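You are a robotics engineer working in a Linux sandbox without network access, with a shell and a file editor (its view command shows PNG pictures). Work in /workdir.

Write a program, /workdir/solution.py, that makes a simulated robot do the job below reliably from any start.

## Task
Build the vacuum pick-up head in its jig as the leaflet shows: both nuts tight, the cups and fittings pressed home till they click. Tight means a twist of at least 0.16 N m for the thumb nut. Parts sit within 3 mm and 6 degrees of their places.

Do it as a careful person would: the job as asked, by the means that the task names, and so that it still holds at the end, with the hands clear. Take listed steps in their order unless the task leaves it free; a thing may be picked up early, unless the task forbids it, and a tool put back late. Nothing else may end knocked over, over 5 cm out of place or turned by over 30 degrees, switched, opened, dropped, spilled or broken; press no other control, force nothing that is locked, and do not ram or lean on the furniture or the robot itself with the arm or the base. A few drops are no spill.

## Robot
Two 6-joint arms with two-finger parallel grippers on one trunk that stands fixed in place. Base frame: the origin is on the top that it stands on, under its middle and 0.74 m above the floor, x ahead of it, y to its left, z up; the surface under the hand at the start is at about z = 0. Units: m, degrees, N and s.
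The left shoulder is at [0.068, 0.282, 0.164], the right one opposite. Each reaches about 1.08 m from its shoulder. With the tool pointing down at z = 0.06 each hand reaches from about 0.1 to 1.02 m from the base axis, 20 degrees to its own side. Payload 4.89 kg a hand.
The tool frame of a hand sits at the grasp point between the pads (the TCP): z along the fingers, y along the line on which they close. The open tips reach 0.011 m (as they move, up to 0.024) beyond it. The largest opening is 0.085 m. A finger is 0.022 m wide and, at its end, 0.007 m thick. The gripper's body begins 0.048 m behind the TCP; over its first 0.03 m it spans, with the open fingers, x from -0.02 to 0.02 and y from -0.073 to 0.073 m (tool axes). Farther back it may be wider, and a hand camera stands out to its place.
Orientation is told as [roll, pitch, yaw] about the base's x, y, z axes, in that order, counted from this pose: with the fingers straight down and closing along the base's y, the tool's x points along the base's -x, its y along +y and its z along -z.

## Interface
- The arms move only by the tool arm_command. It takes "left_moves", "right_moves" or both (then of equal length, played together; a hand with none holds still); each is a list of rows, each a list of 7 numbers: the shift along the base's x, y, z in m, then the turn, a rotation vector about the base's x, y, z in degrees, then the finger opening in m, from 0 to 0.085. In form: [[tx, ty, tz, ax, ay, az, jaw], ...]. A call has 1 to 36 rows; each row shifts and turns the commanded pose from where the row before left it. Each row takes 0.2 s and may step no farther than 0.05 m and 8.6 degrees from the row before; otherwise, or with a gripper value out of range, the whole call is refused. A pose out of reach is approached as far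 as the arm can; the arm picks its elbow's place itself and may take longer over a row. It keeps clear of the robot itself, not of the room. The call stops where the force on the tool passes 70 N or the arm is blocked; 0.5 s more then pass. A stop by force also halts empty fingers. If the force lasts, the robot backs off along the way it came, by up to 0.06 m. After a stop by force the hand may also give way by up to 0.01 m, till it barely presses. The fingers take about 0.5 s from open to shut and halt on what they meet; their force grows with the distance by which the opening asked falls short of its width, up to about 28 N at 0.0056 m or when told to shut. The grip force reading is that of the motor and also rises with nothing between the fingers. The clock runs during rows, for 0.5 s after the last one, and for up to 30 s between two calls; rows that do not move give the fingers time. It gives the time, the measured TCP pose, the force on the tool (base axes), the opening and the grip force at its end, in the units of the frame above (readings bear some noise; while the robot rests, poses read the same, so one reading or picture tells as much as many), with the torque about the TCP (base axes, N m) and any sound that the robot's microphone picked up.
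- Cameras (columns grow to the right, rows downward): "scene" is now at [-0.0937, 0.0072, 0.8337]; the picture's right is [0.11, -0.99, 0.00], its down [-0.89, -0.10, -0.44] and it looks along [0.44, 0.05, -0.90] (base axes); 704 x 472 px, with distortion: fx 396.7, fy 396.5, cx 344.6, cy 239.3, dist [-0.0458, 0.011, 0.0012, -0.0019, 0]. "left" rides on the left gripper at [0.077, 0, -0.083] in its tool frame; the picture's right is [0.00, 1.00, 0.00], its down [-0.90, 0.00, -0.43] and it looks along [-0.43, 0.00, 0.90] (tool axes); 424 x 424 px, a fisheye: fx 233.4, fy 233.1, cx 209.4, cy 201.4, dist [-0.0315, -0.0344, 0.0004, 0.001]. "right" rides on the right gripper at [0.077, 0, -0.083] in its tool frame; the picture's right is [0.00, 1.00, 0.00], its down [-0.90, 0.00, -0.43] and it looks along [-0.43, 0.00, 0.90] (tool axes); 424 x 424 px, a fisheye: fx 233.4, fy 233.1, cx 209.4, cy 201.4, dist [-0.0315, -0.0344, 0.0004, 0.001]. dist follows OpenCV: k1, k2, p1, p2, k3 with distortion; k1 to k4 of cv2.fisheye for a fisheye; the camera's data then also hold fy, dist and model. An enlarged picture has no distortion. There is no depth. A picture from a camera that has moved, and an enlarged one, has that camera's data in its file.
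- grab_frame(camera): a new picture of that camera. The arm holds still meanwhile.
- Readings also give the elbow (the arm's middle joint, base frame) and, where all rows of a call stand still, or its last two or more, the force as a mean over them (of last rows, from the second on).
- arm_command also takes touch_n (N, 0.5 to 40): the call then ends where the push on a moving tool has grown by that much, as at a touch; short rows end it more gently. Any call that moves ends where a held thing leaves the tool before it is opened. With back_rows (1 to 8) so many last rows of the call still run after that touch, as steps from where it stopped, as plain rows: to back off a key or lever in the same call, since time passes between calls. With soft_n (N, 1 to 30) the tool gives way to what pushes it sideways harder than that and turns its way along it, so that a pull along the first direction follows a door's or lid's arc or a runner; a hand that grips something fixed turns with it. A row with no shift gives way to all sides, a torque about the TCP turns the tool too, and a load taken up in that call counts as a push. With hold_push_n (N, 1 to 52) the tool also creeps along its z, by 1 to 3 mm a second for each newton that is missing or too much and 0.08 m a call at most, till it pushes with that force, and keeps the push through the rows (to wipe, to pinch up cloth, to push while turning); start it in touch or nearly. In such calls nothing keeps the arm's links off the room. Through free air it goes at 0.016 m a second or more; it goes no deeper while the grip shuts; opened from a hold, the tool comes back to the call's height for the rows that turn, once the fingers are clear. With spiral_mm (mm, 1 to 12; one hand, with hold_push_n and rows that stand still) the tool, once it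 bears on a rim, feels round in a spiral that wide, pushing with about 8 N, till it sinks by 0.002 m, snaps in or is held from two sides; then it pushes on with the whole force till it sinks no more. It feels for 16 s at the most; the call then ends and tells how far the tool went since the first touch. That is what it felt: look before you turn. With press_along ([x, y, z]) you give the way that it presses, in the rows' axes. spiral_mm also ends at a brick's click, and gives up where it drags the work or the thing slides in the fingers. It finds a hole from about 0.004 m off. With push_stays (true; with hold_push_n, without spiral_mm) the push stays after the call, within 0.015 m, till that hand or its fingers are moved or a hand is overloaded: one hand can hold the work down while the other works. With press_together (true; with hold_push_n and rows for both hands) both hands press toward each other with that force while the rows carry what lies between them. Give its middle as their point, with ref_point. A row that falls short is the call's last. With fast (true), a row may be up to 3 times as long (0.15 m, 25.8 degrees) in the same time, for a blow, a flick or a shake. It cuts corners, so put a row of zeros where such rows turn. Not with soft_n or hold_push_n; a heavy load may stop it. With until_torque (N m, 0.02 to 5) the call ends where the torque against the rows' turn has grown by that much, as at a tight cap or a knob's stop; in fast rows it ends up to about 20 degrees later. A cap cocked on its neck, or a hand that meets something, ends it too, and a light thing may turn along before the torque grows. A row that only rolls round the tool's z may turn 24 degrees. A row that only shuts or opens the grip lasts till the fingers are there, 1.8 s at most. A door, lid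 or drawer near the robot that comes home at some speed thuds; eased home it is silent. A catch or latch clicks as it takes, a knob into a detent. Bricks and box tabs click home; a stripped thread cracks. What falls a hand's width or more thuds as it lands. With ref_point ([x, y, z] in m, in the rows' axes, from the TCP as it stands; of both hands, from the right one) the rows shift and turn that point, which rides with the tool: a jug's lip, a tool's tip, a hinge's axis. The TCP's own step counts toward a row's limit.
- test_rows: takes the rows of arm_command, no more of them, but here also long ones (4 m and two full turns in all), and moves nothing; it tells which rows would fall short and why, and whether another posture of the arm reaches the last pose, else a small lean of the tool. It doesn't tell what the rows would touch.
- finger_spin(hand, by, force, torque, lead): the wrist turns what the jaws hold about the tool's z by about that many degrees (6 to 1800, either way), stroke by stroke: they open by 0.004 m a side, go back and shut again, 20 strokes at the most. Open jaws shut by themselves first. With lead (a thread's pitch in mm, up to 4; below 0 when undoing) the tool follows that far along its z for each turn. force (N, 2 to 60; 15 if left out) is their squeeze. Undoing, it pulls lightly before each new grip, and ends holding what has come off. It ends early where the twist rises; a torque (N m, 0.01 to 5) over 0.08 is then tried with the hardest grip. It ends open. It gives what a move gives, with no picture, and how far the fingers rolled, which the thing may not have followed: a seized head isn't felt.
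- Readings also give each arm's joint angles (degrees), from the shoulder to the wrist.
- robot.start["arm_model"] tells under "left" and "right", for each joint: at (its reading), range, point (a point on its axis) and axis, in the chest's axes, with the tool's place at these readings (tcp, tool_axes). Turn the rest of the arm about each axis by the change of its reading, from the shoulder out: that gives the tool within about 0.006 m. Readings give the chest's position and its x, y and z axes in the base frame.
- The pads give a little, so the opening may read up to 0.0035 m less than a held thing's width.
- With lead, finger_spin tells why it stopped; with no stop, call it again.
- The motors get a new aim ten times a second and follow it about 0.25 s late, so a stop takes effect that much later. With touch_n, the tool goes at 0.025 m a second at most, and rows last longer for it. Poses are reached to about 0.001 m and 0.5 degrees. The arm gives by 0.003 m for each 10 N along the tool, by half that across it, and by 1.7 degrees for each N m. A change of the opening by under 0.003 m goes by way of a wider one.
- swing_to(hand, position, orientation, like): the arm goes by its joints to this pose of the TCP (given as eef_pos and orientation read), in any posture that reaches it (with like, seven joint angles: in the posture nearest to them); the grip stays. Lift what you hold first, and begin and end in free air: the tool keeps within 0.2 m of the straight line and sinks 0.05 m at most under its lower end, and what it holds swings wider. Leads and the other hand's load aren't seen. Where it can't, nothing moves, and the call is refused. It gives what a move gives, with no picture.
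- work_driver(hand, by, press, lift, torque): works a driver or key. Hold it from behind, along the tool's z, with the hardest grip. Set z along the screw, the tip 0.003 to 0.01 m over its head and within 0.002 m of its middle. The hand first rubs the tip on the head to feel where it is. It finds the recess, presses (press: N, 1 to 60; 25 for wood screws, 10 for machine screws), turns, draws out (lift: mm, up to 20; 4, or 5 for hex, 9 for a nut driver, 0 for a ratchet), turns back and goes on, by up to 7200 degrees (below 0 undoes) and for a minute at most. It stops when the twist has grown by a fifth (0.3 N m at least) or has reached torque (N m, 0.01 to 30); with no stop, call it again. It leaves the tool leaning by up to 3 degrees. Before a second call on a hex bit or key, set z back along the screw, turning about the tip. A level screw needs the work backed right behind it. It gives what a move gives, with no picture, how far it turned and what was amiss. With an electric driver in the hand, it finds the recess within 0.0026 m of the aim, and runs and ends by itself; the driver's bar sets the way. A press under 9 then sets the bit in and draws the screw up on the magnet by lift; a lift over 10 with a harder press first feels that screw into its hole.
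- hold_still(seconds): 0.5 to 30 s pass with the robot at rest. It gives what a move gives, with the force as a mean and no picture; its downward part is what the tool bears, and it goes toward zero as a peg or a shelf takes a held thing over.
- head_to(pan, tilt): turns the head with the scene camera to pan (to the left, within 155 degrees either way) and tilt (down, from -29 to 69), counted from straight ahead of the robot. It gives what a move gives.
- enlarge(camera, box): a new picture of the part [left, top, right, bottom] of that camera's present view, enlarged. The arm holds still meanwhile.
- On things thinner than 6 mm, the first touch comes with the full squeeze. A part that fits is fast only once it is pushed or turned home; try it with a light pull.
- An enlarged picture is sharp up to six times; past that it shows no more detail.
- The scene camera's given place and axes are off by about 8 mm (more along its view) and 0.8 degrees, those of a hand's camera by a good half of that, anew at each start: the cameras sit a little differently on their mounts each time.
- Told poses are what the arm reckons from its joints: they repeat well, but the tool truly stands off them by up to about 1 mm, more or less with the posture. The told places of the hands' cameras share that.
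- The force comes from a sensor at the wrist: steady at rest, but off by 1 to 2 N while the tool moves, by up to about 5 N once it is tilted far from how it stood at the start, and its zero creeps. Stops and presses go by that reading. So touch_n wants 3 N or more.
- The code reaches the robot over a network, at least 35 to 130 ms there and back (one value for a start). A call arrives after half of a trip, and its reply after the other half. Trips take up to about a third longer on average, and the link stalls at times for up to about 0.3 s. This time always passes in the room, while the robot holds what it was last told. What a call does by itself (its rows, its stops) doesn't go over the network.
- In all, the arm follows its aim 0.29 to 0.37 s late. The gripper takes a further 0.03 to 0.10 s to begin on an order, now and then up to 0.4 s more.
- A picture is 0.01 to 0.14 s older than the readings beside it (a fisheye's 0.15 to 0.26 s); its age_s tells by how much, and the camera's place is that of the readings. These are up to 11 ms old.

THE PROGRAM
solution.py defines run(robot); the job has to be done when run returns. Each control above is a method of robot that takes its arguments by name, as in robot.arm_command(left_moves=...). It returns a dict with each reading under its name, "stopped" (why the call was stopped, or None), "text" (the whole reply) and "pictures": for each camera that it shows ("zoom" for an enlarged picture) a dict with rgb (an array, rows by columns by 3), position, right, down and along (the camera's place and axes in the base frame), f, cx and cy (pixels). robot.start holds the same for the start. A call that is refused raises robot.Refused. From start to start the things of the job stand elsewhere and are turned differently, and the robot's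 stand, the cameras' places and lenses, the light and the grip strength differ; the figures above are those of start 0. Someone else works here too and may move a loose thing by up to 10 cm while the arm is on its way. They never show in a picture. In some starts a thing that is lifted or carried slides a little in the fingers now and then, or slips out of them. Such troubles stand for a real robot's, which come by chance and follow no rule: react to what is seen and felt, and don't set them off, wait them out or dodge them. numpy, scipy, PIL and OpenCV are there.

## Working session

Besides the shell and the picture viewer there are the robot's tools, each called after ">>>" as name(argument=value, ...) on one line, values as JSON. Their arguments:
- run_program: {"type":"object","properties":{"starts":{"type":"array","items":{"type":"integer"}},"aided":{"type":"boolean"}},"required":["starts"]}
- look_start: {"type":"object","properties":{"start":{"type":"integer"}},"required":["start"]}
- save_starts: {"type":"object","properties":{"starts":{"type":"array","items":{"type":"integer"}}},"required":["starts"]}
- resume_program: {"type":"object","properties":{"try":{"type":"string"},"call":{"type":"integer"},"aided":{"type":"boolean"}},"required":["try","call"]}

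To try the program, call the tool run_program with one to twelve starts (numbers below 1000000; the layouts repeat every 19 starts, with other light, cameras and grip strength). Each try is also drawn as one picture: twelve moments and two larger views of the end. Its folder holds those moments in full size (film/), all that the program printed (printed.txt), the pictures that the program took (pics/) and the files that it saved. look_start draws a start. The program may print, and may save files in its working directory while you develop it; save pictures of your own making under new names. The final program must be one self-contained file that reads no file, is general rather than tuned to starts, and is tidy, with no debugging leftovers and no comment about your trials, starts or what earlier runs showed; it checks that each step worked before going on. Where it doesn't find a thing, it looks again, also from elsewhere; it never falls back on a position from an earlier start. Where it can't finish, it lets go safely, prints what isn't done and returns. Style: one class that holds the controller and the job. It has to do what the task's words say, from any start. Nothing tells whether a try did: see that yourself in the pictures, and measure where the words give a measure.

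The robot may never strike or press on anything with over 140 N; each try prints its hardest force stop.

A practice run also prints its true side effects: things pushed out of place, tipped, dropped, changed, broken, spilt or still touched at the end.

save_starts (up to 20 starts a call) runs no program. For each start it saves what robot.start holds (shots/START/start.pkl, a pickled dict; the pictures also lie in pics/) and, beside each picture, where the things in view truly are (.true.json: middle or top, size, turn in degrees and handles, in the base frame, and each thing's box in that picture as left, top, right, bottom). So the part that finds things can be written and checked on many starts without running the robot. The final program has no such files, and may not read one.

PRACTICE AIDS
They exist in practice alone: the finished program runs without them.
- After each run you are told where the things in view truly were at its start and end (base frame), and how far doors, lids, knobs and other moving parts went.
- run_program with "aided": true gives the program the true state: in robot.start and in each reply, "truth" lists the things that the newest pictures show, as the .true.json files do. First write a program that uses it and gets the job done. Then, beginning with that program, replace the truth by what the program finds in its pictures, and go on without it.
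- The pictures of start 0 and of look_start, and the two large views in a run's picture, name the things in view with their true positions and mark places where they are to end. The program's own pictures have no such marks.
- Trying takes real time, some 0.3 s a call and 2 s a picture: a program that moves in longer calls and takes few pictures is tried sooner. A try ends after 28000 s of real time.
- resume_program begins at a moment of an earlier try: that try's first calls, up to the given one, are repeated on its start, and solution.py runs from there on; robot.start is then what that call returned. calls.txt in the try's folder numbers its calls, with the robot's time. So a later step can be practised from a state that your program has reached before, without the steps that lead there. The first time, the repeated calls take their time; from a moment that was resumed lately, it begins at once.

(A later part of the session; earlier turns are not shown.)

>>> run_program(starts=[25,26,27,28,29,30], aided=true)

```text
start 25: the program ran to its end; ended at 1726 s after 926 calls; force stops 0; side effects: none; picture: runs/020_start25/film.png
truly, at the start (base frame, m): vacuum manifold middle [0.436, 0.213, 0.021], turned -94.0 degrees; cover plate middle [0.434, -0.209, 0.017], turned -101.0 degrees; stem buffer middle [0.103, 0.256, 0.018], turned -59.0 degrees; stem buffer middle [0.126, 0.216, 0.018], turned -59.0 degrees; cup stem middle [0.171, 0.243, 0.028], turned -59.0 degrees; stem buffer middle [0.149, 0.177, 0.018], turned -59.0 degrees; cup stem middle [0.194, 0.203, 0.028], turned -59.0 degrees; suction cup middle [0.127, -0.151, 0.022], turned -113.0 degrees; suction cup middle [0.109, -0.194, 0.022], turned -113.0 degrees; suction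 cup middle [0.092, -0.236, 0.022], turned -113.0 degrees; air fitting middle [0.14, -0.256, 0.021], turned -113.0 degrees; air fitting middle [0.175, -0.171, 0.021], turned -113.0 degrees; exhaust silencer middle [0.157, -0.214, 0.027], turned -113.0 degrees; thumb nut middle [0.371, 0.056, 0.008], turned -105.0 degrees; thumb nut middle [0.307, 0.053, 0.008], turned -120.0 degrees; plate rest middle [0.434, -0.209, 0.007], turned -101.0 degrees
truly, at the end (base frame, m): vacuum manifold middle [0.237, 0.035, 0.029], turned -90.0 degrees; cover plate middle [0.225, 0.035, 0.037], turned -90.0 degrees; cup stem middle [0.226, 0.015, 0.046], turned 180.0 degrees; cup stem middle [0.226, -0.025, 0.046], turned -94.0 degrees; suction cup middle [0.225, 0.095, 0.068], turned -123.0 degrees; suction cup middle [0.225, 0.055, 0.068], turned -122.0 degrees; suction cup middle [0.226, -0.025, 0.068], turned -76.0 degrees; suction cup middle [0.226, 0.015, 0.068], turned -85.0 degrees; air fitting middle [0.254, 0.089, 0.041], turned 33.0 degrees; air fitting middle [0.254, 0.053, 0.041], turned -89.0 degrees; vacuum sensor middle [0.254, 0.017, 0.047], turned -170.0 degrees; exhaust silencer middle [0.254, -0.019, 0.047], turned -122.0 degrees; thumb nut middle [0.225, -0.065, 0.047], turned -134.0 degrees; thumb nut middle [0.225, 0.135, 0.047], turned -135.0 degrees; fitting board middle [0.125, -0.225, 0.007], turned -113.0 degrees; plate rest middle [0.434, -0.209, 0.007], turned -101.0 degrees
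#101 buffer: DROPPED at [152. 165.  60.]
#212 stem: it slipped out of the fingers
#309 stem: DROPPED at [226.  54.  75.]
#417 stem: DROPPED at [225. -25.  54.]
#486 cover: DROPPED at [227.  36.  78.]
#539 nut: DROPPED at [335.  26.  75.]
#660 sensor: DROPPED at [226. -52.  76.]
#739 silencer: DROPPED at [ 190. -149.   79.]
#777 cup: DROPPED at [154. -84.  81.]
#832 cup: DROPPED at [ 124. -148.   91.]
#870 cup: DROPPED at [226. -24.  91.]
#926 The pick-up head is built.

start 26: the program ran to its end; ended at 1681 s after 862 calls; force stops 0; side effects: none; picture: runs/020_start26/film.png
truly, at the start (base frame, m): vacuum manifold middle [0.43, 0.239, 0.021], turned -89.0 degrees; cover plate middle [0.462, -0.146, 0.017], turned -90.0 degrees; cup stem middle [0.163, 0.279, 0.028], turned -92.0 degrees; stem buffer middle [0.109, 0.235, 0.018], turned -92.0 degrees; cup stem middle [0.161, 0.233, 0.028], turned -92.0 degrees; stem buffer middle [0.108, 0.189, 0.018], turned -92.0 degrees; cup stem middle [0.16, 0.187, 0.028], turned -92.0 degrees; stem buffer middle [0.106, 0.143, 0.018], turned -92.0 degrees; cup stem middle [0.158, 0.141, 0.028], turned -92.0 degrees; suction cup middle [0.215, -0.168, 0.022], turned -107.0 degrees; suction cup middle [0.202, -0.212, 0.022], turned -107.0 degrees; suction cup middle [0.189, -0.256, 0.022], turned -107.0 degrees; suction cup middle [0.176, -0.3, 0.022], turned -107.0 degrees; air fitting middle [0.239, -0.271, 0.021], turned -107.0 degrees; air fitting middle [0.265, -0.183, 0.021], turned -107.0 degrees; vacuum sensor middle [0.226, -0.315, 0.027], turned -107.0 degrees
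truly, at the end (base frame, m): vacuum manifold middle [0.237, 0.034, 0.029], turned -90.0 degrees; cover plate middle [0.225, 0.034, 0.037], turned -90.0 degrees; cup stem middle [0.225, 0.054, 0.046], turned 134.0 degrees; cup stem middle [0.225, 0.095, 0.046], turned -7.0 degrees; cup stem middle [0.225, -0.026, 0.046], turned -91.0 degrees; cup stem middle [0.225, 0.014, 0.046], turned -89.0 degrees; suction cup middle [0.225, 0.095, 0.068], turned -105.0 degrees; suction cup middle [0.225, 0.054, 0.068], turned -102.0 degrees; suction cup middle [0.225, -0.026, 0.068], turned 16.0 degrees; suction cup middle [0.225, 0.014, 0.068], turned 34.0 degrees; air fitting middle [0.254, 0.089, 0.041], turned -89.0 degrees; air fitting middle [0.512, 0.097, 0.008], turned -155.0 degrees; vacuum sensor middle [0.254, 0.017, 0.047], turned -129.0 degrees; exhaust silencer middle [0.254, -0.019, 0.047], turned -134.0 degrees; thumb nut middle [0.225, 0.134, 0.047], turned 44.0 degrees; thumb nut middle [0.225, -0.066, 0.047], turned -134.0 degrees
#49 manifold: DROPPED at [264.  75.  87.]
#94 buffer: DROPPED at [127. 214.  61.]
#219 stem: DROPPED at [226.  94.  61.]
#386 nut: DROPPED at [226. 134.  75.]
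#459 nut: DROPPED at [246. -57.  76.]
#549 fitting: DROPPED at [258. -40.  76.]
#595 fitting: it slipped out of the fingers
#607 fitting: there is no way to grip it
#620 fitting: there is no way to grip it
#633 fitting: there is no way to grip it
#633 GAVE UP ('fitting', -0.018, 0.029)
#647 sensor: DROPPED at [ 235. -197.   76.]
#685 silencer: DROPPED at [ 252. -180.   79.]
#777 cup: DROPPED at [217. -72.  92.]
#798 cup: it slipped out of the fingers
#862 The pick-up head is built.

start 27: the program ran to its end; ended at 1519 s after 853 calls; force stops 0; side effects: none; picture: runs/020_start27/film.png
truly, at the start (base frame, m): vacuum manifold middle [0.438, 0.244, 0.021], turned -75.0 degrees; cover plate middle [0.453, -0.171, 0.017], turned -86.0 degrees; stem buffer middle [0.267, 0.398, 0.018], turned -116.0 degrees; cup stem middle [0.314, 0.375, 0.028], turned -116.0 degrees; stem buffer middle [0.247, 0.356, 0.018], turned -116.0 degrees; cup stem middle [0.294, 0.333, 0.028], turned -116.0 degrees; stem buffer middle [0.227, 0.315, 0.018], turned -116.0 degrees; cup stem middle [0.274, 0.292, 0.028], turned -116.0 degrees; stem buffer middle [0.207, 0.273, 0.018], turned -116.0 degrees; cup stem middle [0.253, 0.251, 0.028], turned -116.0 degrees; suction cup middle [0.224, -0.186, 0.022], turned -118.0 degrees; suction cup middle [0.202, -0.226, 0.022], turned -118.0 degrees; suction cup middle [0.181, -0.267, 0.022], turned -118.0 degrees; suction cup middle [0.159, -0.308, 0.022], turned -118.0 degrees; air fitting middle [0.227, -0.291, 0.021], turned -118.0 degrees; air fitting middle [0.27, -0.21, 0.021], turned -118.0 degrees
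truly, at the end (base frame, m): vacuum manifold middle [0.237, 0.035, 0.029], turned -90.0 degrees; cover plate middle [0.225, 0.036, 0.037], turned -90.0 degrees; stem buffer middle [0.225, 0.015, 0.02], turned -126.0 degrees; cup stem middle [0.225, 0.016, 0.046], turned -119.0 degrees; stem buffer middle [0.225, -0.025, 0.02], turned -123.0 degrees; cup stem middle [0.225, 0.056, 0.046], turned -122.0 degrees; stem buffer middle [0.225, 0.055, 0.02], turned 169.0 degrees; cup stem middle [0.225, 0.095, 0.046], turned -75.0 degrees; stem buffer middle [0.225, 0.095, 0.02], turned -123.0 degrees; cup stem middle [0.225, -0.025, 0.046], turned -121.0 degrees; suction cup middle [0.225, 0.095, 0.068], turned -19.0 degrees; suction cup middle [0.225, 0.056, 0.068], turned 75.0 degrees; suction cup middle [0.225, 0.016, 0.068], turned -123.0 degrees; suction cup middle [0.225, -0.024, 0.068], turned 15.0 degrees; air fitting middle [0.254, 0.089, 0.041], turned -85.0 degrees; air fitting middle [0.254, 0.053, 0.041], turned -89.0 degrees
#49 manifold: DROPPED at [266.  76.  87.]
#117 buffer: DROPPED at [225.  55.  54.]
#253 stem: DROPPED at [263. 249.  60.]
#393 nut: it is not where it was
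#490 nut: DROPPED at [226. -64.  75.]
#504 nut: there is no way to grip it
#517 nut: there is no way to grip it
#530 nut: there is no way to grip it
#543 nut: there is no way to grip it
#543 GAVE UP ('nut', 0.1, 0)
#654 cup: DROPPED at [224. -69.  82.]
#717 cup: DROPPED at [215. -61.  91.]
#807 cup: DROPPED at [ 184. -244.   91.]
#853 The pick-up head is built.

start 28: the program ran to its end; ended at 3468 s after 1837 calls; force stops 0; side effects: none; picture: runs/020_start28/film.png
truly, at the start (base frame, m): vacuum manifold middle [0.405, 0.267, 0.021], turned -71.0 degrees; cover plate middle [0.436, -0.169, 0.017], turned -88.0 degrees; stem buffer middle [0.093, 0.236, 0.018], turned -100.0 degrees; cup stem middle [0.144, 0.227, 0.028], turned -100.0 degrees; stem buffer middle [0.085, 0.19, 0.018], turned -100.0 degrees; cup stem middle [0.136, 0.181, 0.028], turned -100.0 degrees; suction cup middle [0.188, -0.182, 0.022], turned -103.0 degrees; suction cup middle [0.178, -0.227, 0.022], turned -103.0 degrees; suction cup middle [0.167, -0.272, 0.022], turned -103.0 degrees; suction cup middle [0.157, -0.317, 0.022], turned -103.0 degrees; air fitting middle [0.218, -0.283, 0.021], turned -103.0 degrees; air fitting middle [0.239, -0.194, 0.021], turned -103.0 degrees; vacuum sensor middle [0.208, -0.328, 0.027], turned -103.0 degrees; exhaust silencer middle [0.228, -0.238, 0.027], turned -103.0 degrees; thumb nut middle [0.314, 0.059, 0.008], turned -98.0 degrees; thumb nut middle [0.359, 0.013, 0.008], turned -101.0 degrees
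truly, at the end (base frame, m): vacuum manifold middle [0.237, 0.035, 0.029], turned -90.0 degrees; cover plate middle [0.224, 0.035, 0.037], turned -90.0 degrees; stem buffer middle [0.107, 0.328, 0.018], turned -99.0 degrees; cup stem middle [0.225, 0.095, 0.046], turned -102.0 degrees; suction cup middle [0.225, 0.095, 0.068], turned -104.0 degrees; suction cup middle [0.225, 0.055, 0.068], turned -34.0 degrees; suction cup middle [0.225, 0.015, 0.068], turned 31.0 degrees; suction cup middle [0.225, -0.025, 0.052], turned 31.0 degrees; air fitting middle [0.254, 0.089, 0.041], turned 10.0 degrees; air fitting middle [0.254, 0.053, 0.041], turned -123.0 degrees; vacuum sensor middle [0.256, 0.018, 0.043], turned -24.0 degrees; exhaust silencer middle [0.254, -0.019, 0.047], turned -112.0 degrees; thumb nut middle [0.224, -0.065, 0.047], turned 53.0 degrees; thumb nut middle [0.225, 0.135, 0.047], turned -123.0 degrees; fitting board middle [0.198, -0.255, 0.007], turned -103.0 degrees; plate rest middle [0.436, -0.169, 0.007], turned -88.0 degrees
#103 buffer: DROPPED at [225.  14.  54.]
#218 buffer: there is no way to grip it
#253 buffer: the fingers met something on their way down
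#301 buffer: the fingers met something on their way down
#365 buffer: the right hand did not get to its goal (stopped in row 20 (right hand): the arm was blocked (arm near the robot's body); the commanded pose is now the measured one)
#427 buffer: the right hand did not get to its goal (stopped in row 20 (right hand): the arm was blocked (arm near the robot's body); the commanded pose is now the measured one)
#427 GAVE UP ('buffer', 0.06, 0)
#507 stem: it does not sit as it should
#601 stem: it is nowhere to be seen
#673 stem: it is nowhere to be seen
#745 stem: it is nowhere to be seen
#817 stem: it is nowhere to be seen
#817 GAVE UP ('stem', 0.06, 0)
#831 cover: DROPPED at [282. -19.  78.]
#880 cover: it slipped out of the fingers
#949 nut: DROPPED at [308.  59.  76.]
#996 nut: DROPPED at [251. -30.  76.]
#1098 fitting: DROPPED at [252.  89.  55.]
#1205 fitting: DROPPED at [249. -21.  76.]
#1269 sensor: DROPPED at [256.  17.  55.]
#1323 sensor: it is nowhere to be seen
#1375 sensor: it is nowhere to be seen
#1427 sensor: it is nowhere to be seen
#1479 sensor: it is nowhere to be seen
#1479 GAVE UP ('sensor', 0.018, 0.029)
#1497 silencer: DROPPED at [253. -44.  76.]
#1604 cup: DROPPED at [225.  55.  92.]
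#1724 cup: it does not sit as it should
#1751 cup: it does not sit as it should
#1779 cup: it does not sit as it should
#1806 cup: it does not sit as it should
#1833 cup: it does not sit as it should
#1833 GAVE UP ('cup', 0.06, 0)
#1837 The pick-up head is built.

start 29: the program ran to its end; ended at 2283 s after 1354 calls; force stops 0; side effects: none; picture: runs/020_start29/film.png
truly, at the start (base frame, m): vacuum manifold middle [0.425, 0.27, 0.021], turned -121.0 degrees; cover plate middle [0.358, -0.146, 0.017], turned -114.0 degrees; stem buffer middle [0.12, 0.329, 0.018], turned -79.0 degrees; cup stem middle [0.171, 0.339, 0.028], turned -79.0 degrees; stem buffer middle [0.129, 0.284, 0.018], turned -79.0 degrees; cup stem middle [0.18, 0.294, 0.028], turned -79.0 degrees; stem buffer middle [0.138, 0.239, 0.018], turned -79.0 degrees; cup stem middle [0.189, 0.249, 0.028], turned -79.0 degrees; stem buffer middle [0.147, 0.194, 0.018], turned -79.0 degrees; cup stem middle [0.198, 0.204, 0.028], turned -79.0 degrees; suction cup middle [0.109, -0.045, 0.022], turned -91.0 degrees; suction cup middle [0.108, -0.091, 0.022], turned -91.0 degrees; suction cup middle [0.107, -0.137, 0.022], turned -91.0 degrees; suction cup middle [0.106, -0.183, 0.022], turned -91.0 degrees; air fitting middle [0.159, -0.138, 0.021], turned -91.0 degrees; air fitting middle [0.161, -0.046, 0.021], turned -91.0 degrees
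truly, at the end (base frame, m): vacuum manifold middle [0.237, 0.035, 0.029], turned -90.0 degrees; cover plate middle [0.247, 0.023, 0.037], turned -89.0 degrees; stem buffer middle [0.12, 0.329, 0.018], turned -79.0 degrees; cup stem middle [0.225, 0.095, 0.046], turned 139.0 degrees; stem buffer middle [0.225, 0.095, 0.02], turned 168.0 degrees; cup stem middle [0.225, 0.015, 0.046], turned 124.0 degrees; stem buffer middle [0.225, -0.025, 0.02], turned -79.0 degrees; cup stem middle [0.219, 0.027, 0.052], turned -81.0 degrees; stem buffer middle [0.225, 0.016, 0.02], turned 54.0 degrees; cup stem middle [0.225, 0.055, 0.03], turned -77.0 degrees; suction cup middle [0.109, -0.045, 0.022], turned -91.0 degrees; suction cup middle [0.108, -0.091, 0.022], turned -91.0 degrees; suction cup middle [0.107, -0.137, 0.022], turned -91.0 degrees; suction cup middle [0.106, -0.183, 0.022], turned -91.0 degrees; air fitting middle [0.159, -0.138, 0.021], turned -91.0 degrees; air fitting middle [0.161, -0.046, 0.021], turned -91.0 degrees
#160 buffer: there is no way to grip it
#195 buffer: the fingers met something on their way down
#236 buffer: the fingers met something on their way down
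#311 buffer: the right hand did not get to its goal (stopped in row 21 (right hand): the arm was blocked (arm near the robot's body); the commanded pose is now the measured one)
#361 buffer: the fingers met something on their way down
#361 GAVE UP ('buffer', -0.02, 0)
#375 buffer: DROPPED at [186. 104.  60.]
#460 stem: it does not sit as it should
#535 stem: it does not sit as it should
#599 stem: it is nowhere to be seen
#662 stem: it is nowhere to be seen
#725 stem: it is nowhere to be seen
#725 GAVE UP ('stem', -0.02, 0)
#738 stem: DROPPED at [225.  15.  75.]
#828 stem: DROPPED at [225. -24.  76.]
#900 stem: it is nowhere to be seen
#972 stem: it is nowhere to be seen
#1044 stem: it is nowhere to be seen
#1116 stem: it is nowhere to be seen
#1116 GAVE UP ('stem', 0.06, 0)
#1154 cover: it does not go down into its place
#1212 cover: it does not go down into its place
#1265 cover: it does not go down into its place
#1318 cover: it does not go down into its place
#1348 cover: it slipped out of the fingers
#1348 GAVE UP ('cover', 0, 0)
#1354 Not in place: 1 cover, 2 nut, 2 fitting, 1 sensor, 1 silencer, 4 cup.

start 30: the program ran to its end; ended at 1979 s after 1027 calls; force stops 0; side effects: none; picture: runs/020_start30/film.png
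truly, at the start (base frame, m): vacuum manifold middle [0.456, 0.171, 0.021], turned -104.0 degrees; cover plate middle [0.408, -0.228, 0.017], turned -104.0 degrees; stem buffer middle [0.289, 0.422, 0.018], turned -126.0 degrees; cup stem middle [0.331, 0.391, 0.028], turned -126.0 degrees; stem buffer middle [0.262, 0.384, 0.018], turned -126.0 degrees; cup stem middle [0.304, 0.354, 0.028], turned -126.0 degrees; stem buffer middle [0.234, 0.347, 0.018], turned -126.0 degrees; cup stem middle [0.276, 0.317, 0.028], turned -126.0 degrees; stem buffer middle [0.207, 0.31, 0.018], turned -126.0 degrees; cup stem middle [0.249, 0.28, 0.028], turned -126.0 degrees; suction cup middle [0.088, -0.141, 0.022], turned -55.0 degrees; suction cup middle [0.115, -0.178, 0.022], turned -55.0 degrees; suction cup middle [0.141, -0.216, 0.022], turned -55.0 degrees; suction cup middle [0.168, -0.254, 0.022], turned -55.0 degrees; air fitting middle [0.184, -0.186, 0.021], turned -55.0 degrees; air fitting middle [0.131, -0.111, 0.021], turned -55.0 degrees
truly, at the end (base frame, m): vacuum manifold middle [0.237, 0.035, 0.029], turned -90.0 degrees; cover plate middle [0.225, 0.036, 0.037], turned -90.0 degrees; stem buffer middle [0.225, -0.025, 0.02], turned -125.0 degrees; cup stem middle [0.225, -0.025, 0.046], turned -124.0 degrees; stem buffer middle [0.225, 0.055, 0.02], turned -124.0 degrees; cup stem middle [0.225, 0.055, 0.046], turned -132.0 degrees; stem buffer middle [0.225, 0.015, 0.02], turned 79.0 degrees; cup stem middle [0.225, 0.095, 0.046], turned -60.0 degrees; stem buffer middle [0.225, 0.095, 0.02], turned -144.0 degrees; cup stem middle [0.225, 0.015, 0.046], turned -120.0 degrees; suction cup middle [0.225, 0.095, 0.068], turned -179.0 degrees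; suction cup middle [0.225, 0.055, 0.068], turned 146.0 degrees; suction cup middle [0.225, 0.015, 0.068], turned -60.0 degrees; suction cup middle [0.225, -0.025, 0.068], turned -60.0 degrees; air fitting middle [0.254, 0.089, 0.041], turned -30.0 degrees; air fitting middle [0.254, 0.053, 0.041], turned 149.0 degrees
#49 manifold: DROPPED at [410. 154.  86.]
#92 buffer: it slipped out of the fingers
#275 stem: DROPPED at [265. 273.  60.]
#368 stem: DROPPED at [278. 262.  76.]
#445 cover: DROPPED at [ 344. -134.   77.]
#543 nut: DROPPED at [247. -65.  76.]
#675 sensor: DROPPED at [246. -31.  76.]
#749 silencer: DROPPED at [213. -74.  79.]
#765 silencer: the fingers met something on their way down
#782 silencer: the fingers met something on their way down
#799 silencer: the fingers met something on their way down
#887 cup: DROPPED at [185. -29.  91.]
#942 cup: DROPPED at [208. -93.  92.]
#1027 The pick-up head is built.
```

```bash
cd /workdir; ls; ls runs | tail -20; wc -l main.py; diff main.py dev/main_v4.py && echo same
```

```text
dev
log.txt
main.py
mk.sh
pics
runs
shots
solution.py
start0
016_start19
016_start20
016_start21
016_start22
016_start23
016_start24
017_start24
018_start24
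019_start19
019_start20
019_start21
019_start22
019_start23
019_start24
020_start25
020_start26
020_start27
020_start28
020_start29
020_start30
1513 main.py
same
```

```bash
cd /workdir; sed -n 1,420p main.py
```

```text
"""Builds the vacuum pick-up head in its jig, in the order of the leaflet."""
from collections import Counter
from itertools import chain, product
from types import SimpleNamespace as Record

import cv2
import numpy as np
from scipy.optimize import least_squares
from scipy.spatial.transform import Rotation

# ---------------------------------------------------------------- the robot
SIDE = {"left": 1, "right": -1}
OTHER = {"left": "right", "right": "left"}
WRIST_OFFSET = 0.134            # how far the tool hangs beside the arm's plane
POINTING_DOWN = np.diag([-1.0, 1.0, -1.0])
CAMERA_PLACE = np.array([0.077, 0.0, -0.083])
CAMERA_AXES = Rotation.from_euler("ZX", [90, -25.48], degrees=True).as_matrix()
FINGER_HALF_WIDTH = 0.011
PAD_LENGTH = 0.0375
WIDE_OPEN = 0.085
PITCH_RANGE = (-33, 66)         # beyond these the camera or the palm comes down on the table
PATIENCE = 8                    # tries for one step of the leaflet
SWEEP = ((0.38, 0.42), (0.38, 0.21), (0.38, 0), (0.15, 0.22), (0.15, 0), (0.15, -0.22), (0.38, -0.21), (0.38, -0.42))

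# ---------------------------------------------------------------- the things
# The manifold's frame: the middle of its top between the studs, x along it, y toward the ports.
BORES = (-0.06, -0.02, 0.02, 0.06)
STUDS = (-0.1, 0.1)
PORTS = ((-0.054, "fitting"), (-0.018, "fitting"), (0.018, "sensor"), (0.054, "silencer"))
PORT_ROW = 0.029
RING_RADII = (0.011, 0.006)
COVER_SIZE = (0.224, 0.030, 0.006)
JIG_SIZE = (0.268, 0.092)
JIG_SCREW = (0.1242, 0.0375)
JIG_NEST = (0, -0.0103, 0.026)  # the manifold's place in the jig's frame
BOARD_SIZE = (0.190, 0.104)
BOARD_TOP = 0.014
BOARD_POCKETS = (0.138, 0.052)  # the span of a board's two rows of pockets
WOOD = np.array([1.0, 0.8, 0.55])

# The boxes (low corner, high corner) that things fill, in their own frames.
BOXES = {
    "manifold": [((-0.115, -0.017, -0.026), (0.115, 0.017, 0)), ((-0.072, 0.017, -0.026), (0.072, 0.041, 0))]
                + [((x - 0.003, -0.003, 0), (x + 0.003, 0.003, 0.015)) for x in STUDS],
    "cover": [((-0.112, -0.015, 0), (0.112, 0.015, 0.006))],
    "jig": [((-0.134, -0.046, -0.008), (0.134, 0.046, 0))]
           + [((x - 0.039, -0.035, 0), (x + 0.039, 0.014, 0.010)) for x in (-0.085, 0.085)],
    "board": [((-0.095, -0.052, -BOARD_TOP), (0.095, 0.052, 0))],
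    "rests": [((x - 0.009, -0.032, -0.014), (x + 0.009, 0.032, 0)) for x in (-0.08, 0.08)],
}

# Long things: height is that of the frame where the thing is laid out, window what a picture of it
# has to hold, section its sides and faces, depth how far the fingertips go below its top and span how
# far from its middle they can hold it.
LONG = {
    "jig": Record(height=0.008, window=((-0.134, -0.046, 0), (0.134, 0.046, 0))),
    "manifold": Record(height=0.026, window=((-0.065, 0.018, 0), (0.065, 0.040, 0)),
                       section=((-0.017, 0.041), (-0.026, 0)), depth=0.018, span=0.06),
    "cover": Record(height=0.014, window=BOXES["cover"][0], section=((-0.015, 0.015), (0, 0.006)), depth=0.005, span=0.1),
}

# Round parts, upright: profile and holes are (height, radius) from the foot up; painted and waist are the
# heights that have the paint and that the pads can hold; foot is the foot's height where the part is
# laid out, bite the fingertips' height on it.
STUB = [(0, 0.003), (0.001, 0.004), (0.008, 0.004)]
ROUND = {
    "buffer": Record(paint="red", foot=0.010, width=0.014, bite=0.007, painted=(0, 0.016), waist=(0.001, 0.015), holes=[],
                     profile=[(0, 0.006), (0.001, 0.007), (0.015, 0.007), (0.016, 0.006)]),
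    "stem": Record(paint="brass", foot=0.010, width=0.008, bite=0.012, painted=(0, 0.035), waist=(0.012, 0.028),
                   holes=[(0.035, 0.0011)],
                   profile=[(0, 0.0062), (0.0008, 0.007), (0.005, 0.007), (0.005, 0.004), (0.028, 0.004),
                            (0.028, 0.0025), (0.0342, 0.0025), (0.035, 0.0017)]),
    "nut": Record(paint="brass", foot=0.0, width=0.022, bite=0.004, painted=(0, 0.015), waist=(0.004, 0.015),
                  holes=[(0, 0.0033), (0.015, 0.0033)],
                  profile=[(0, 0.0075), (0.004, 0.0075), (0.004, 0.0107), (0.0145, 0.0107), (0.015, 0.010)]),
    "fitting": Record(paint="blue", foot=0.006, width=0.016, bite=0.017, painted=(0.023, 0.029), waist=(0.008, 0.023),
                      holes=[(0.029, 0.003)],
                      profile=STUB + [(0.008, 0.0075), (0.0229, 0.0075), (0.023, 0.007), (0.0284, 0.007), (0.029, 0.0064)]),
    "sensor": Record(paint="orange", foot=0.006, width=0.018, bite=0.018, painted=(0.0081, 0.030), waist=(0.008, 0.030),
                     holes=[], profile=STUB + [(0.0081, 0.009), (0.030, 0.009), (0.0301, 0.008), (0.034, 0.008),
                                               (0.034, 0.006), (0.041, 0.006)]),
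    "silencer": Record(paint="white", foot=0.006, width=0.0156, bite=0.020, painted=(0.014, 0.042), waist=(0.014, 0.040),
                       holes=[], profile=STUB + [(0.008, 0.008), (0.0139, 0.008), (0.014, 0.0078), (0.0405, 0.0078),
                                                 (0.042, 0.0063)]),
    "cup": Record(paint="green", foot=0.010, width=0.0205, bite=0.008, painted=(0, 0.023), waist=(0.011, 0.023),
                  holes=[(0, 0.0042)],
                  profile=[(0, 0.007), (0.008, 0.007), (0.0115, 0.010), (0.014, 0.008), (0.0168, 0.0101), (0.0193, 0.008),
                           (0.023, 0.0105)]),
}
for _kind, _part in ROUND.items():
    _part.length, _part.radius = np.max(_part.profile, axis=0)
    BOXES[_kind] = [((-_part.radius, -_part.radius, 0), (_part.radius, _part.radius, _part.length))]
RISES = (-0.01, 0.005, 0.025, 0.05)     # heights at which a fallen long thing is sought, over that of its laying out
BOARDS = (("buffer", "stem"), ("cup", "fitting", "sensor", "silencer"))

# Where a part's foot first meets its seat and where it ends, in the manifold's frame.
SEAT = {"buffer": (0, -0.0215), "stem": (0, -0.0055), "cover": (0.0295, 0), "nut": (0.015, 0.006),
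        "fitting": (0, -0.008), "sensor": (0, -0.008), "silencer": (0, -0.008), "cup": (0.0295, 0.0225)}
LEAFLET = ([("manifold", 0, 0)] + [(kind, x, 0) for kind in ("buffer", "stem") for x in BORES] + [("cover", 0, 0)]
           + [("nut", x, 0) for x in STUDS] + [(kind, x, PORT_ROW) for x, kind in PORTS] + [("cup", x, 0) for x in BORES])
NUT_TORQUE = 0.25
NUT_LEAD = 1.0


class Setback(Exception):
    """A step did not go as it should."""


# ---------------------------------------------------------------- geometry
def rigid(axes=np.eye(3), place=(0, 0, 0)):
    pose = np.eye(4)
    pose[:3, :3], pose[:3, 3] = axes, place
    return pose


def level(place, yaw=0.0, pitch=0.0, roll=0.0):
    return rigid(Rotation.from_euler("ZYX", [yaw, pitch, roll], degrees=True).as_matrix(), place)


def tool_axes(yaw, pitch=0.0, roll=0.0):
    return Rotation.from_euler("ZYX", [yaw, pitch, roll], degrees=True).as_matrix() @ POINTING_DOWN


def tool_angles(pose):
    return Rotation.from_matrix(pose[:3, :3] @ POINTING_DOWN).as_euler("ZYX", degrees=True)


def carried(pose, points):
    return np.asarray(points) @ pose[:3, :3].T + pose[:3, 3]


def nudged(pose, change):
    """The pose shifted and turned (radians) in its own axes."""
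    return pose @ rigid(Rotation.from_rotvec(change[3:]).as_matrix(), change[:3])


def raised(pose, height):
    return rigid(place=(0, 0, height)) @ pose


def lifted(tool, height):
    """A tool's pose this much higher: drawn back along its fingers if they point nearly down."""
    return rigid(place=tool[:3, 2] / tool[2, 2] * height) @ tool if tool[2, 2] < -0.9 else raised(tool, height)


def cleared(tool, floor):
    """A tool's pose over this one and no lower than the floor; a tool that lies far over is turned upright."""
    yaw, pitch, _ = tool_angles(tool)
    return lifted(rigid(tool_axes(yaw), tool[:3, 3]) if pitch > 35 else tool, max(0, floor - tool[2, 3]))


def apart(first, second):
    """How far two poses are apart, in m and in degrees."""
    turn = Rotation.from_matrix(first[:3, :3].T @ second[:3, :3]).magnitude()
    return np.linalg.norm(first[:3, 3] - second[:3, 3]), np.degrees(turn)


def span(first, second):
    """The distance between two places as seen from above."""
    return np.hypot(first[0] - second[0], first[1] - second[1])


def wrapped(angle, period=360):
    return (angle + period / 2) % period - period / 2


def bearing(vector):
    return np.degrees(np.arctan2(vector[1], vector[0]))


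def heading(angle):
    return np.array([np.cos(np.radians(angle)), np.sin(np.radians(angle)), 0.0])


def lean(pose):
    return np.degrees(np.arccos(np.clip(pose[2, 2], -1, 1)))


def grid(*axes):
    return np.array(list(product(*axes)))


def corners(low, high, margin=0.0):
    return grid(*zip(np.subtract(low, margin), np.add(high, margin)))


def circle(centre, radius, count=48, inward=False):
    """An outline: points, tangents and outward directions."""
    angles = np.arange(count) * 2 * np.pi / count
    out = np.stack([np.cos(angles), np.sin(angles), 0 * angles], 1)
    return np.stack([np.add(centre, radius * out), np.cross([0, 0, 1], out), -out if inward else out])


def line(start, end, out, count):
    points = np.linspace(start, end, count)
    along = (points[-1] - points[0]) / np.linalg.norm(points[-1] - points[0])
    return np.stack([points, np.tile(along, (count, 1)), np.tile(out, (count, 1))])


def rectangle(length, width, z=0.0):
    x, y, corner = length / 2, width / 2, 0.003
    sides = [line((corner - x, s * y, z), (x - corner, s * y, z), (0, s, 0), 70) for s in (-1, 1)]
    return sides + [line((s * x, corner - y, z), (s * x, y - corner, z), (s, 0, 0), 24) for s in (-1, 1)]


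def rims(kind, pose):
    """Points on the rims of a round part."""
    return carried(pose, np.concatenate([circle((0, 0, z), r, 16)[0] for z, r in ROUND[kind].profile]))


def boxes_of(kind, pose):
    return [(pose, low, high) for low, high in BOXES[kind]]


def gaps(points, boxes):
    """The least distance from the points to each of the boxes (pose, low corner, high corner)."""
    local = [((points - pose[:3, 3]) @ pose[:3, :3], low, high) for pose, low, high in boxes]
    return np.array([np.linalg.norm(np.maximum(np.maximum(low - p, p - high), 0), axis=-1).min() for p, low, high in local])


def gap(points, boxes):
    return gaps(points, boxes).min(initial=1.0)


# ---------------------------------------------------------------- the gripper
def tip_reach(opening):
    """How far the fingertips stand out beyond the tool's point at this opening."""
    return np.sqrt(0.05715 ** 2 - (opening / 2 - 0.006) ** 2) - 0.03285


def grasp_pose(point, yaw, pitch, width):
    """The tool's pose that has its fingertips at this point when they close on this width."""
    axes = tool_axes(yaw, pitch)
    return rigid(axes, point - axes[:, 2] * tip_reach(width))


def finger_points(opening):
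    """Points on the fingers, in the tool's frame."""
    rungs = [(0.011, 0, 0), (0.011, 0.0075, 0), (0.011, 0.0075, 0.009), (0.007, 0.012, 0.0065), (0.007, 0.015, 0.011),
             (0.011, 0.0075, 0.02), (0.007, 0.015, 0.025), (0.02, 0.02, 0.04), (0.02, 0.035, 0.04)]
    tip = tip_reach(opening)
    return np.array([[x * half, side * (opening / 2 + out), tip - back]
                     for half, out, back in rungs for x in (-1, -0.5, 0, 0.5, 1) for side in (-1, 1)])


def body_points():
    """Points on the palm, the camera and the wrist, in the tool's frame."""
    palm = grid((-0.02, 0, 0.02), np.linspace(-0.073, 0.073, 13), (-0.048, -0.063, -0.078))
    camera = carried(rigid(CAMERA_AXES, CAMERA_PLACE), grid((-0.016, 0, 0.016), (-0.016, 0, 0.016), (0.002, -0.014, -0.03)))
    wrist = [circle((0, 0, -z), 0.04 if z < 0.2 else 0.06, 16)[0] for z in np.arange(0.09, 0.33, 0.02)]
    return np.concatenate([palm, camera, *wrist])


def gripper_boxes(tool, opening):
    """What the gripper hides from its own camera."""
    tip, inner, half = tip_reach(opening) + 0.001, opening / 2 - 0.0007, FINGER_HALF_WIDTH + 0.001
    boxes = [(tool, (-0.021, -0.075, -0.12), (0.021, 0.075, -0.03))]
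    for side in (tool, tool @ level((0, 0, 0), 180)):
        boxes += [(side, (-half, inner, -0.03), (half, inner + 0.010, tip)),
                  (side, (-half, inner, -0.03), (half, inner + 0.018, tip - 0.018)),
                  (side, (-0.02, inner + 0.003, -0.03), (0.02, inner + 0.035, tip - PAD_LENGTH + 0.003))]
    return boxes


BODY = body_points()
TABLE = (np.eye(4), (-1, -1, -1), (1, 1, -0.0005))
BEYOND = (level((0.51, 0, 0), 0, 30), (0, -0.33, 0), (0.3, 0.33, 0.35))     # behind the work area, where the leaflet leans


# ---------------------------------------------------------------- pictures
def project(view, points):
    local = (np.asarray(points) - view.pose[:3, 3]) @ view.pose[:3, :3]
    return local[..., :2] / np.maximum(local[..., 2:], 1e-3) * view.f + view.centre


def on_plane(view, pixels, z):
    flat = (np.asarray(pixels, float) - view.centre) / view.f
    rays = np.concatenate([flat, np.ones(flat.shape[:-1] + (1,))], -1) @ view.pose[:3, :3].T
    return view.pose[:3, 3] + rays * (z - view.pose[2, 3]) / rays[..., 2:]


def pixels_per_metre(view, place):
    return view.f / np.linalg.norm(place - view.pose[:3, 3])


def sampled(image, pixels):
    return cv2.remap(image.astype(np.float32), pixels[None].astype(np.float32), None, cv2.INTER_LINEAR)[0]


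def fill_hull(mask, pixels, value):
    hull = cv2.convexHull(np.round(np.clip(pixels, -5e3, 5e3) * 8).astype(np.int32))
    cv2.fillConvexPoly(mask, hull, int(value), shift=3)


def hidden(view, points):
    """Which points lie behind or in one of the view's boxes."""
    covered = np.zeros(len(points), bool)
    for pose, low, high in view.boxes:
        inverse = np.linalg.inv(pose)
        eye = carried(inverse, view.pose[:3, 3])
        rays = carried(inverse, points) - eye + 1e-12
        first, second = (np.asarray(low) - eye) / rays, (np.asarray(high) - eye) / rays
        enter, leave = np.minimum(first, second).max(1), np.maximum(first, second).min(1)
        covered |= (enter < leave) & (enter < 1) & (leave > 0)
    return covered


def paints(rgb):
    """Masks of the colours that the parts have, from a white-balanced picture."""
    red, green, blue = np.moveaxis(rgb + 4, -1, 0)
    warm, cool, bright = np.log(red / green), np.log(blue / green), rgb.max(-1)
    lit, wood = bright > 24, (warm > 0.1) & (cool < -0.2)
    light = np.clip(0.62 * np.median(np.append(green[wood], 100)), 52, 70)
    return {"red": lit & (warm > 0.75) & (cool > -0.55),
            "orange": lit & (warm > 0.56) & (cool < -0.55) & (warm > 0.45 - 0.12 * cool),
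            "brass": lit & (cool < -0.72) & (warm < 0.5 - 0.12 * cool),
            "green": (bright > 14) & (warm < -0.2) & (cool < 0.0),
            "blue": lit & (cool > 0.17) & (warm < 0.02),
            "white": (np.abs(warm - 0.06) < 0.16) & (cool > -0.27) & (cool < 0.1) & (bright > light)}


def patches(view, mask, z, smallest):
    """The patches of a mask on the table, as if they lay flat at this height; cut tells that one may go on
    beyond the picture."""
    found = []
    mask = cv2.morphologyEx(mask.astype(np.uint8), cv2.MORPH_CLOSE, np.ones((3, 3), np.uint8))
    for contour in cv2.findContours(mask, cv2.RETR_EXTERNAL, cv2.CHAIN_APPROX_NONE)[0]:
        rim = (on_plane(view, contour[:, 0], z)[:, :2] * 1000).astype(np.float32)
        (x, y), sides, angle = cv2.minAreaRect(rim)
        area = cv2.contourArea(rim) / 1e6
        if area > smallest and -60 < x < 560 and abs(y) < 560:
            found.append(Record(place=np.array([x / 1000, y / 1000, z]), area=area, long=max(sides) / 1000,
                                short=min(sides) / 1000, angle=wrapped(angle + 90 * (sides[1] > sides[0]) + 90, 180) - 90,
                                cut=contour.min() == 0 or (contour[:, 0] == view.size - 1).any()))
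    return found


# ---------------------------------------------------------------- fitting outlines to pictures
def find_edges(view, pose, outline, reach):
    """Where the outline's points lie in the picture, searched square to it within reach."""
    (points, tangents, outward), colours = outline
    world = carried(pose, points)
    pixels = project(view, world)
    along = project(view, carried(pose, points + 1e-4 * tangents)) - pixels
    normals = along[:, ::-1] * [1, -1] / np.maximum(np.linalg.norm(along, axis=1, keepdims=True), 1e-9)
    normals *= np.sign(np.sum(normals * (project(view, carried(pose, points + 1e-4 * outward)) - pixels), 1))[:, None]
    keep = ((pixels > 5) & (pixels < view.size - 6)).all(1) & ~hidden(view, world)
    if keep.sum() < 8:
        return None
    points, pixels, normals, colours = points[keep], pixels[keep], normals[keep], colours[keep]
    scale = view.f / np.maximum((world[keep] - view.pose[:3, 3]) @ view.pose[:3, 2], 0.02)
    half = int(2 * max(reach * np.median(scale), 2.5)) + 5
    steps = np.arange(-half, half + 1) / 2
    probes = (pixels[:, None] + steps[:, None] * normals[:, None]).astype(np.float32)
    shades = cv2.remap(view.rgb, probes, None, cv2.INTER_LINEAR, borderMode=cv2.BORDER_REPLICATE)
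    shades -= shades.mean(-1, keepdims=True) * (colours == "blue")[:, None, None]     # blue is too dark to go by brightness
    slope = np.linalg.norm(shades[:, 6:-4] - shades[:, 4:-6], axis=-1)
    fits = np.ones(slope.shape)
    for colour in set(colours) - {""}:
        painted = cv2.remap(view.paints[colour].astype(np.uint8), probes[colours == colour], None, cv2.INTER_NEAREST)
        fits[colours == colour] = painted[:, :-10] * (1 - 0.75 * painted[:, 10:])
    best = np.clip((slope * fits).argmax(1), 1, slope.shape[1] - 2)
    index = np.arange(len(best))
    before, peak, after = (slope[index, best + k] for k in (-1, 0, 1))
    between = np.clip(0.5 * (before - after) / np.minimum(before - 2 * peak + after, -1e-6), -1, 1)
    found = (peak > 2.5) & (fits[index, best] > 0)
    edges = pixels + (steps[best + 5] + between / 2)[:, None] * normals
    return Record(view=view, sought=len(found), points=points[found], edges=edges[found],
                  normals=normals[found], scale=scale[found])


def fit(views, outline_of, pose, slack, reaches=(0.002, 0.001, 0.0007), mount_slack=(0,) * 6):
    """Fits a thing's pose to the edges in the views; slack (m, degrees; own axes) tells how far it
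    may be off. With mount_slack the camera's mount is fitted too. Returns the pose and the share
    of its outline that the pictures confirm."""
    slack = np.array([*slack, *mount_slack]) * np.tile([1, 1, 1, *np.radians([1, 1, 1])], 2)
    free, amounts = slack > 0, np.zeros(np.count_nonzero(slack))
    eyes = [view.pose for view in views]

    def posed(amounts):
        change = np.zeros(12)
        change[free] = amounts * slack[free]
        for view, eye in zip(views, eyes):
            view.pose = nudged(eye, change[6:])
        return nudged(pose, change[:6])

    def misses(amounts):
        trial = posed(amounts)
        return np.concatenate([np.sum((project(m.view, carried(trial, m.points)) - m.edges) * m.normals, 1) / m.scale
                               for m in matches])

    def cost(amounts):
        miss, soft = misses(amounts), reach / 4
        weight = np.sqrt(25 * len(views) / len(miss)) / 1e-4
        return np.r_[weight * soft * np.sign(miss) * np.sqrt(np.log1p((miss / soft) ** 2)), amounts]

    for reach in reaches:
        trial = posed(amounts)
        matches = [m for m in (find_edges(view, trial, outline_of(view, trial), reach) for view in views) if m]
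        if sum(len(m.points) for m in matches) < 12:
            return trial, 0.0
        amounts = least_squares(cost, amounts, max_nfev=25).x
    tolerance = np.maximum(0.0004, 1.2 / np.concatenate([m.scale for m in matches]))
    share = np.sum(np.abs(misses(amounts)) < tolerance) / sum(m.sought for m in matches)
    return posed(amounts), share


def joined(pieces):
    """One outline from (piece, colour of its inner side) pairs."""
    return (np.concatenate([piece for piece, _ in pieces], 1),
            np.array([colour for piece, colour in pieces for _ in range(piece.shape[1])], str))


def ring_outline(*_):
    return joined([(circle((x, PORT_ROW, 0), radius, inward=radius < 0.01), ROUND[kind].paint)
                   for x, kind in PORTS for radius in RING_RADII])


def cover_outline(view, pose):
    """The cover's frame is in the middle of its underside; a side that shows ends at the lower edge."""
```

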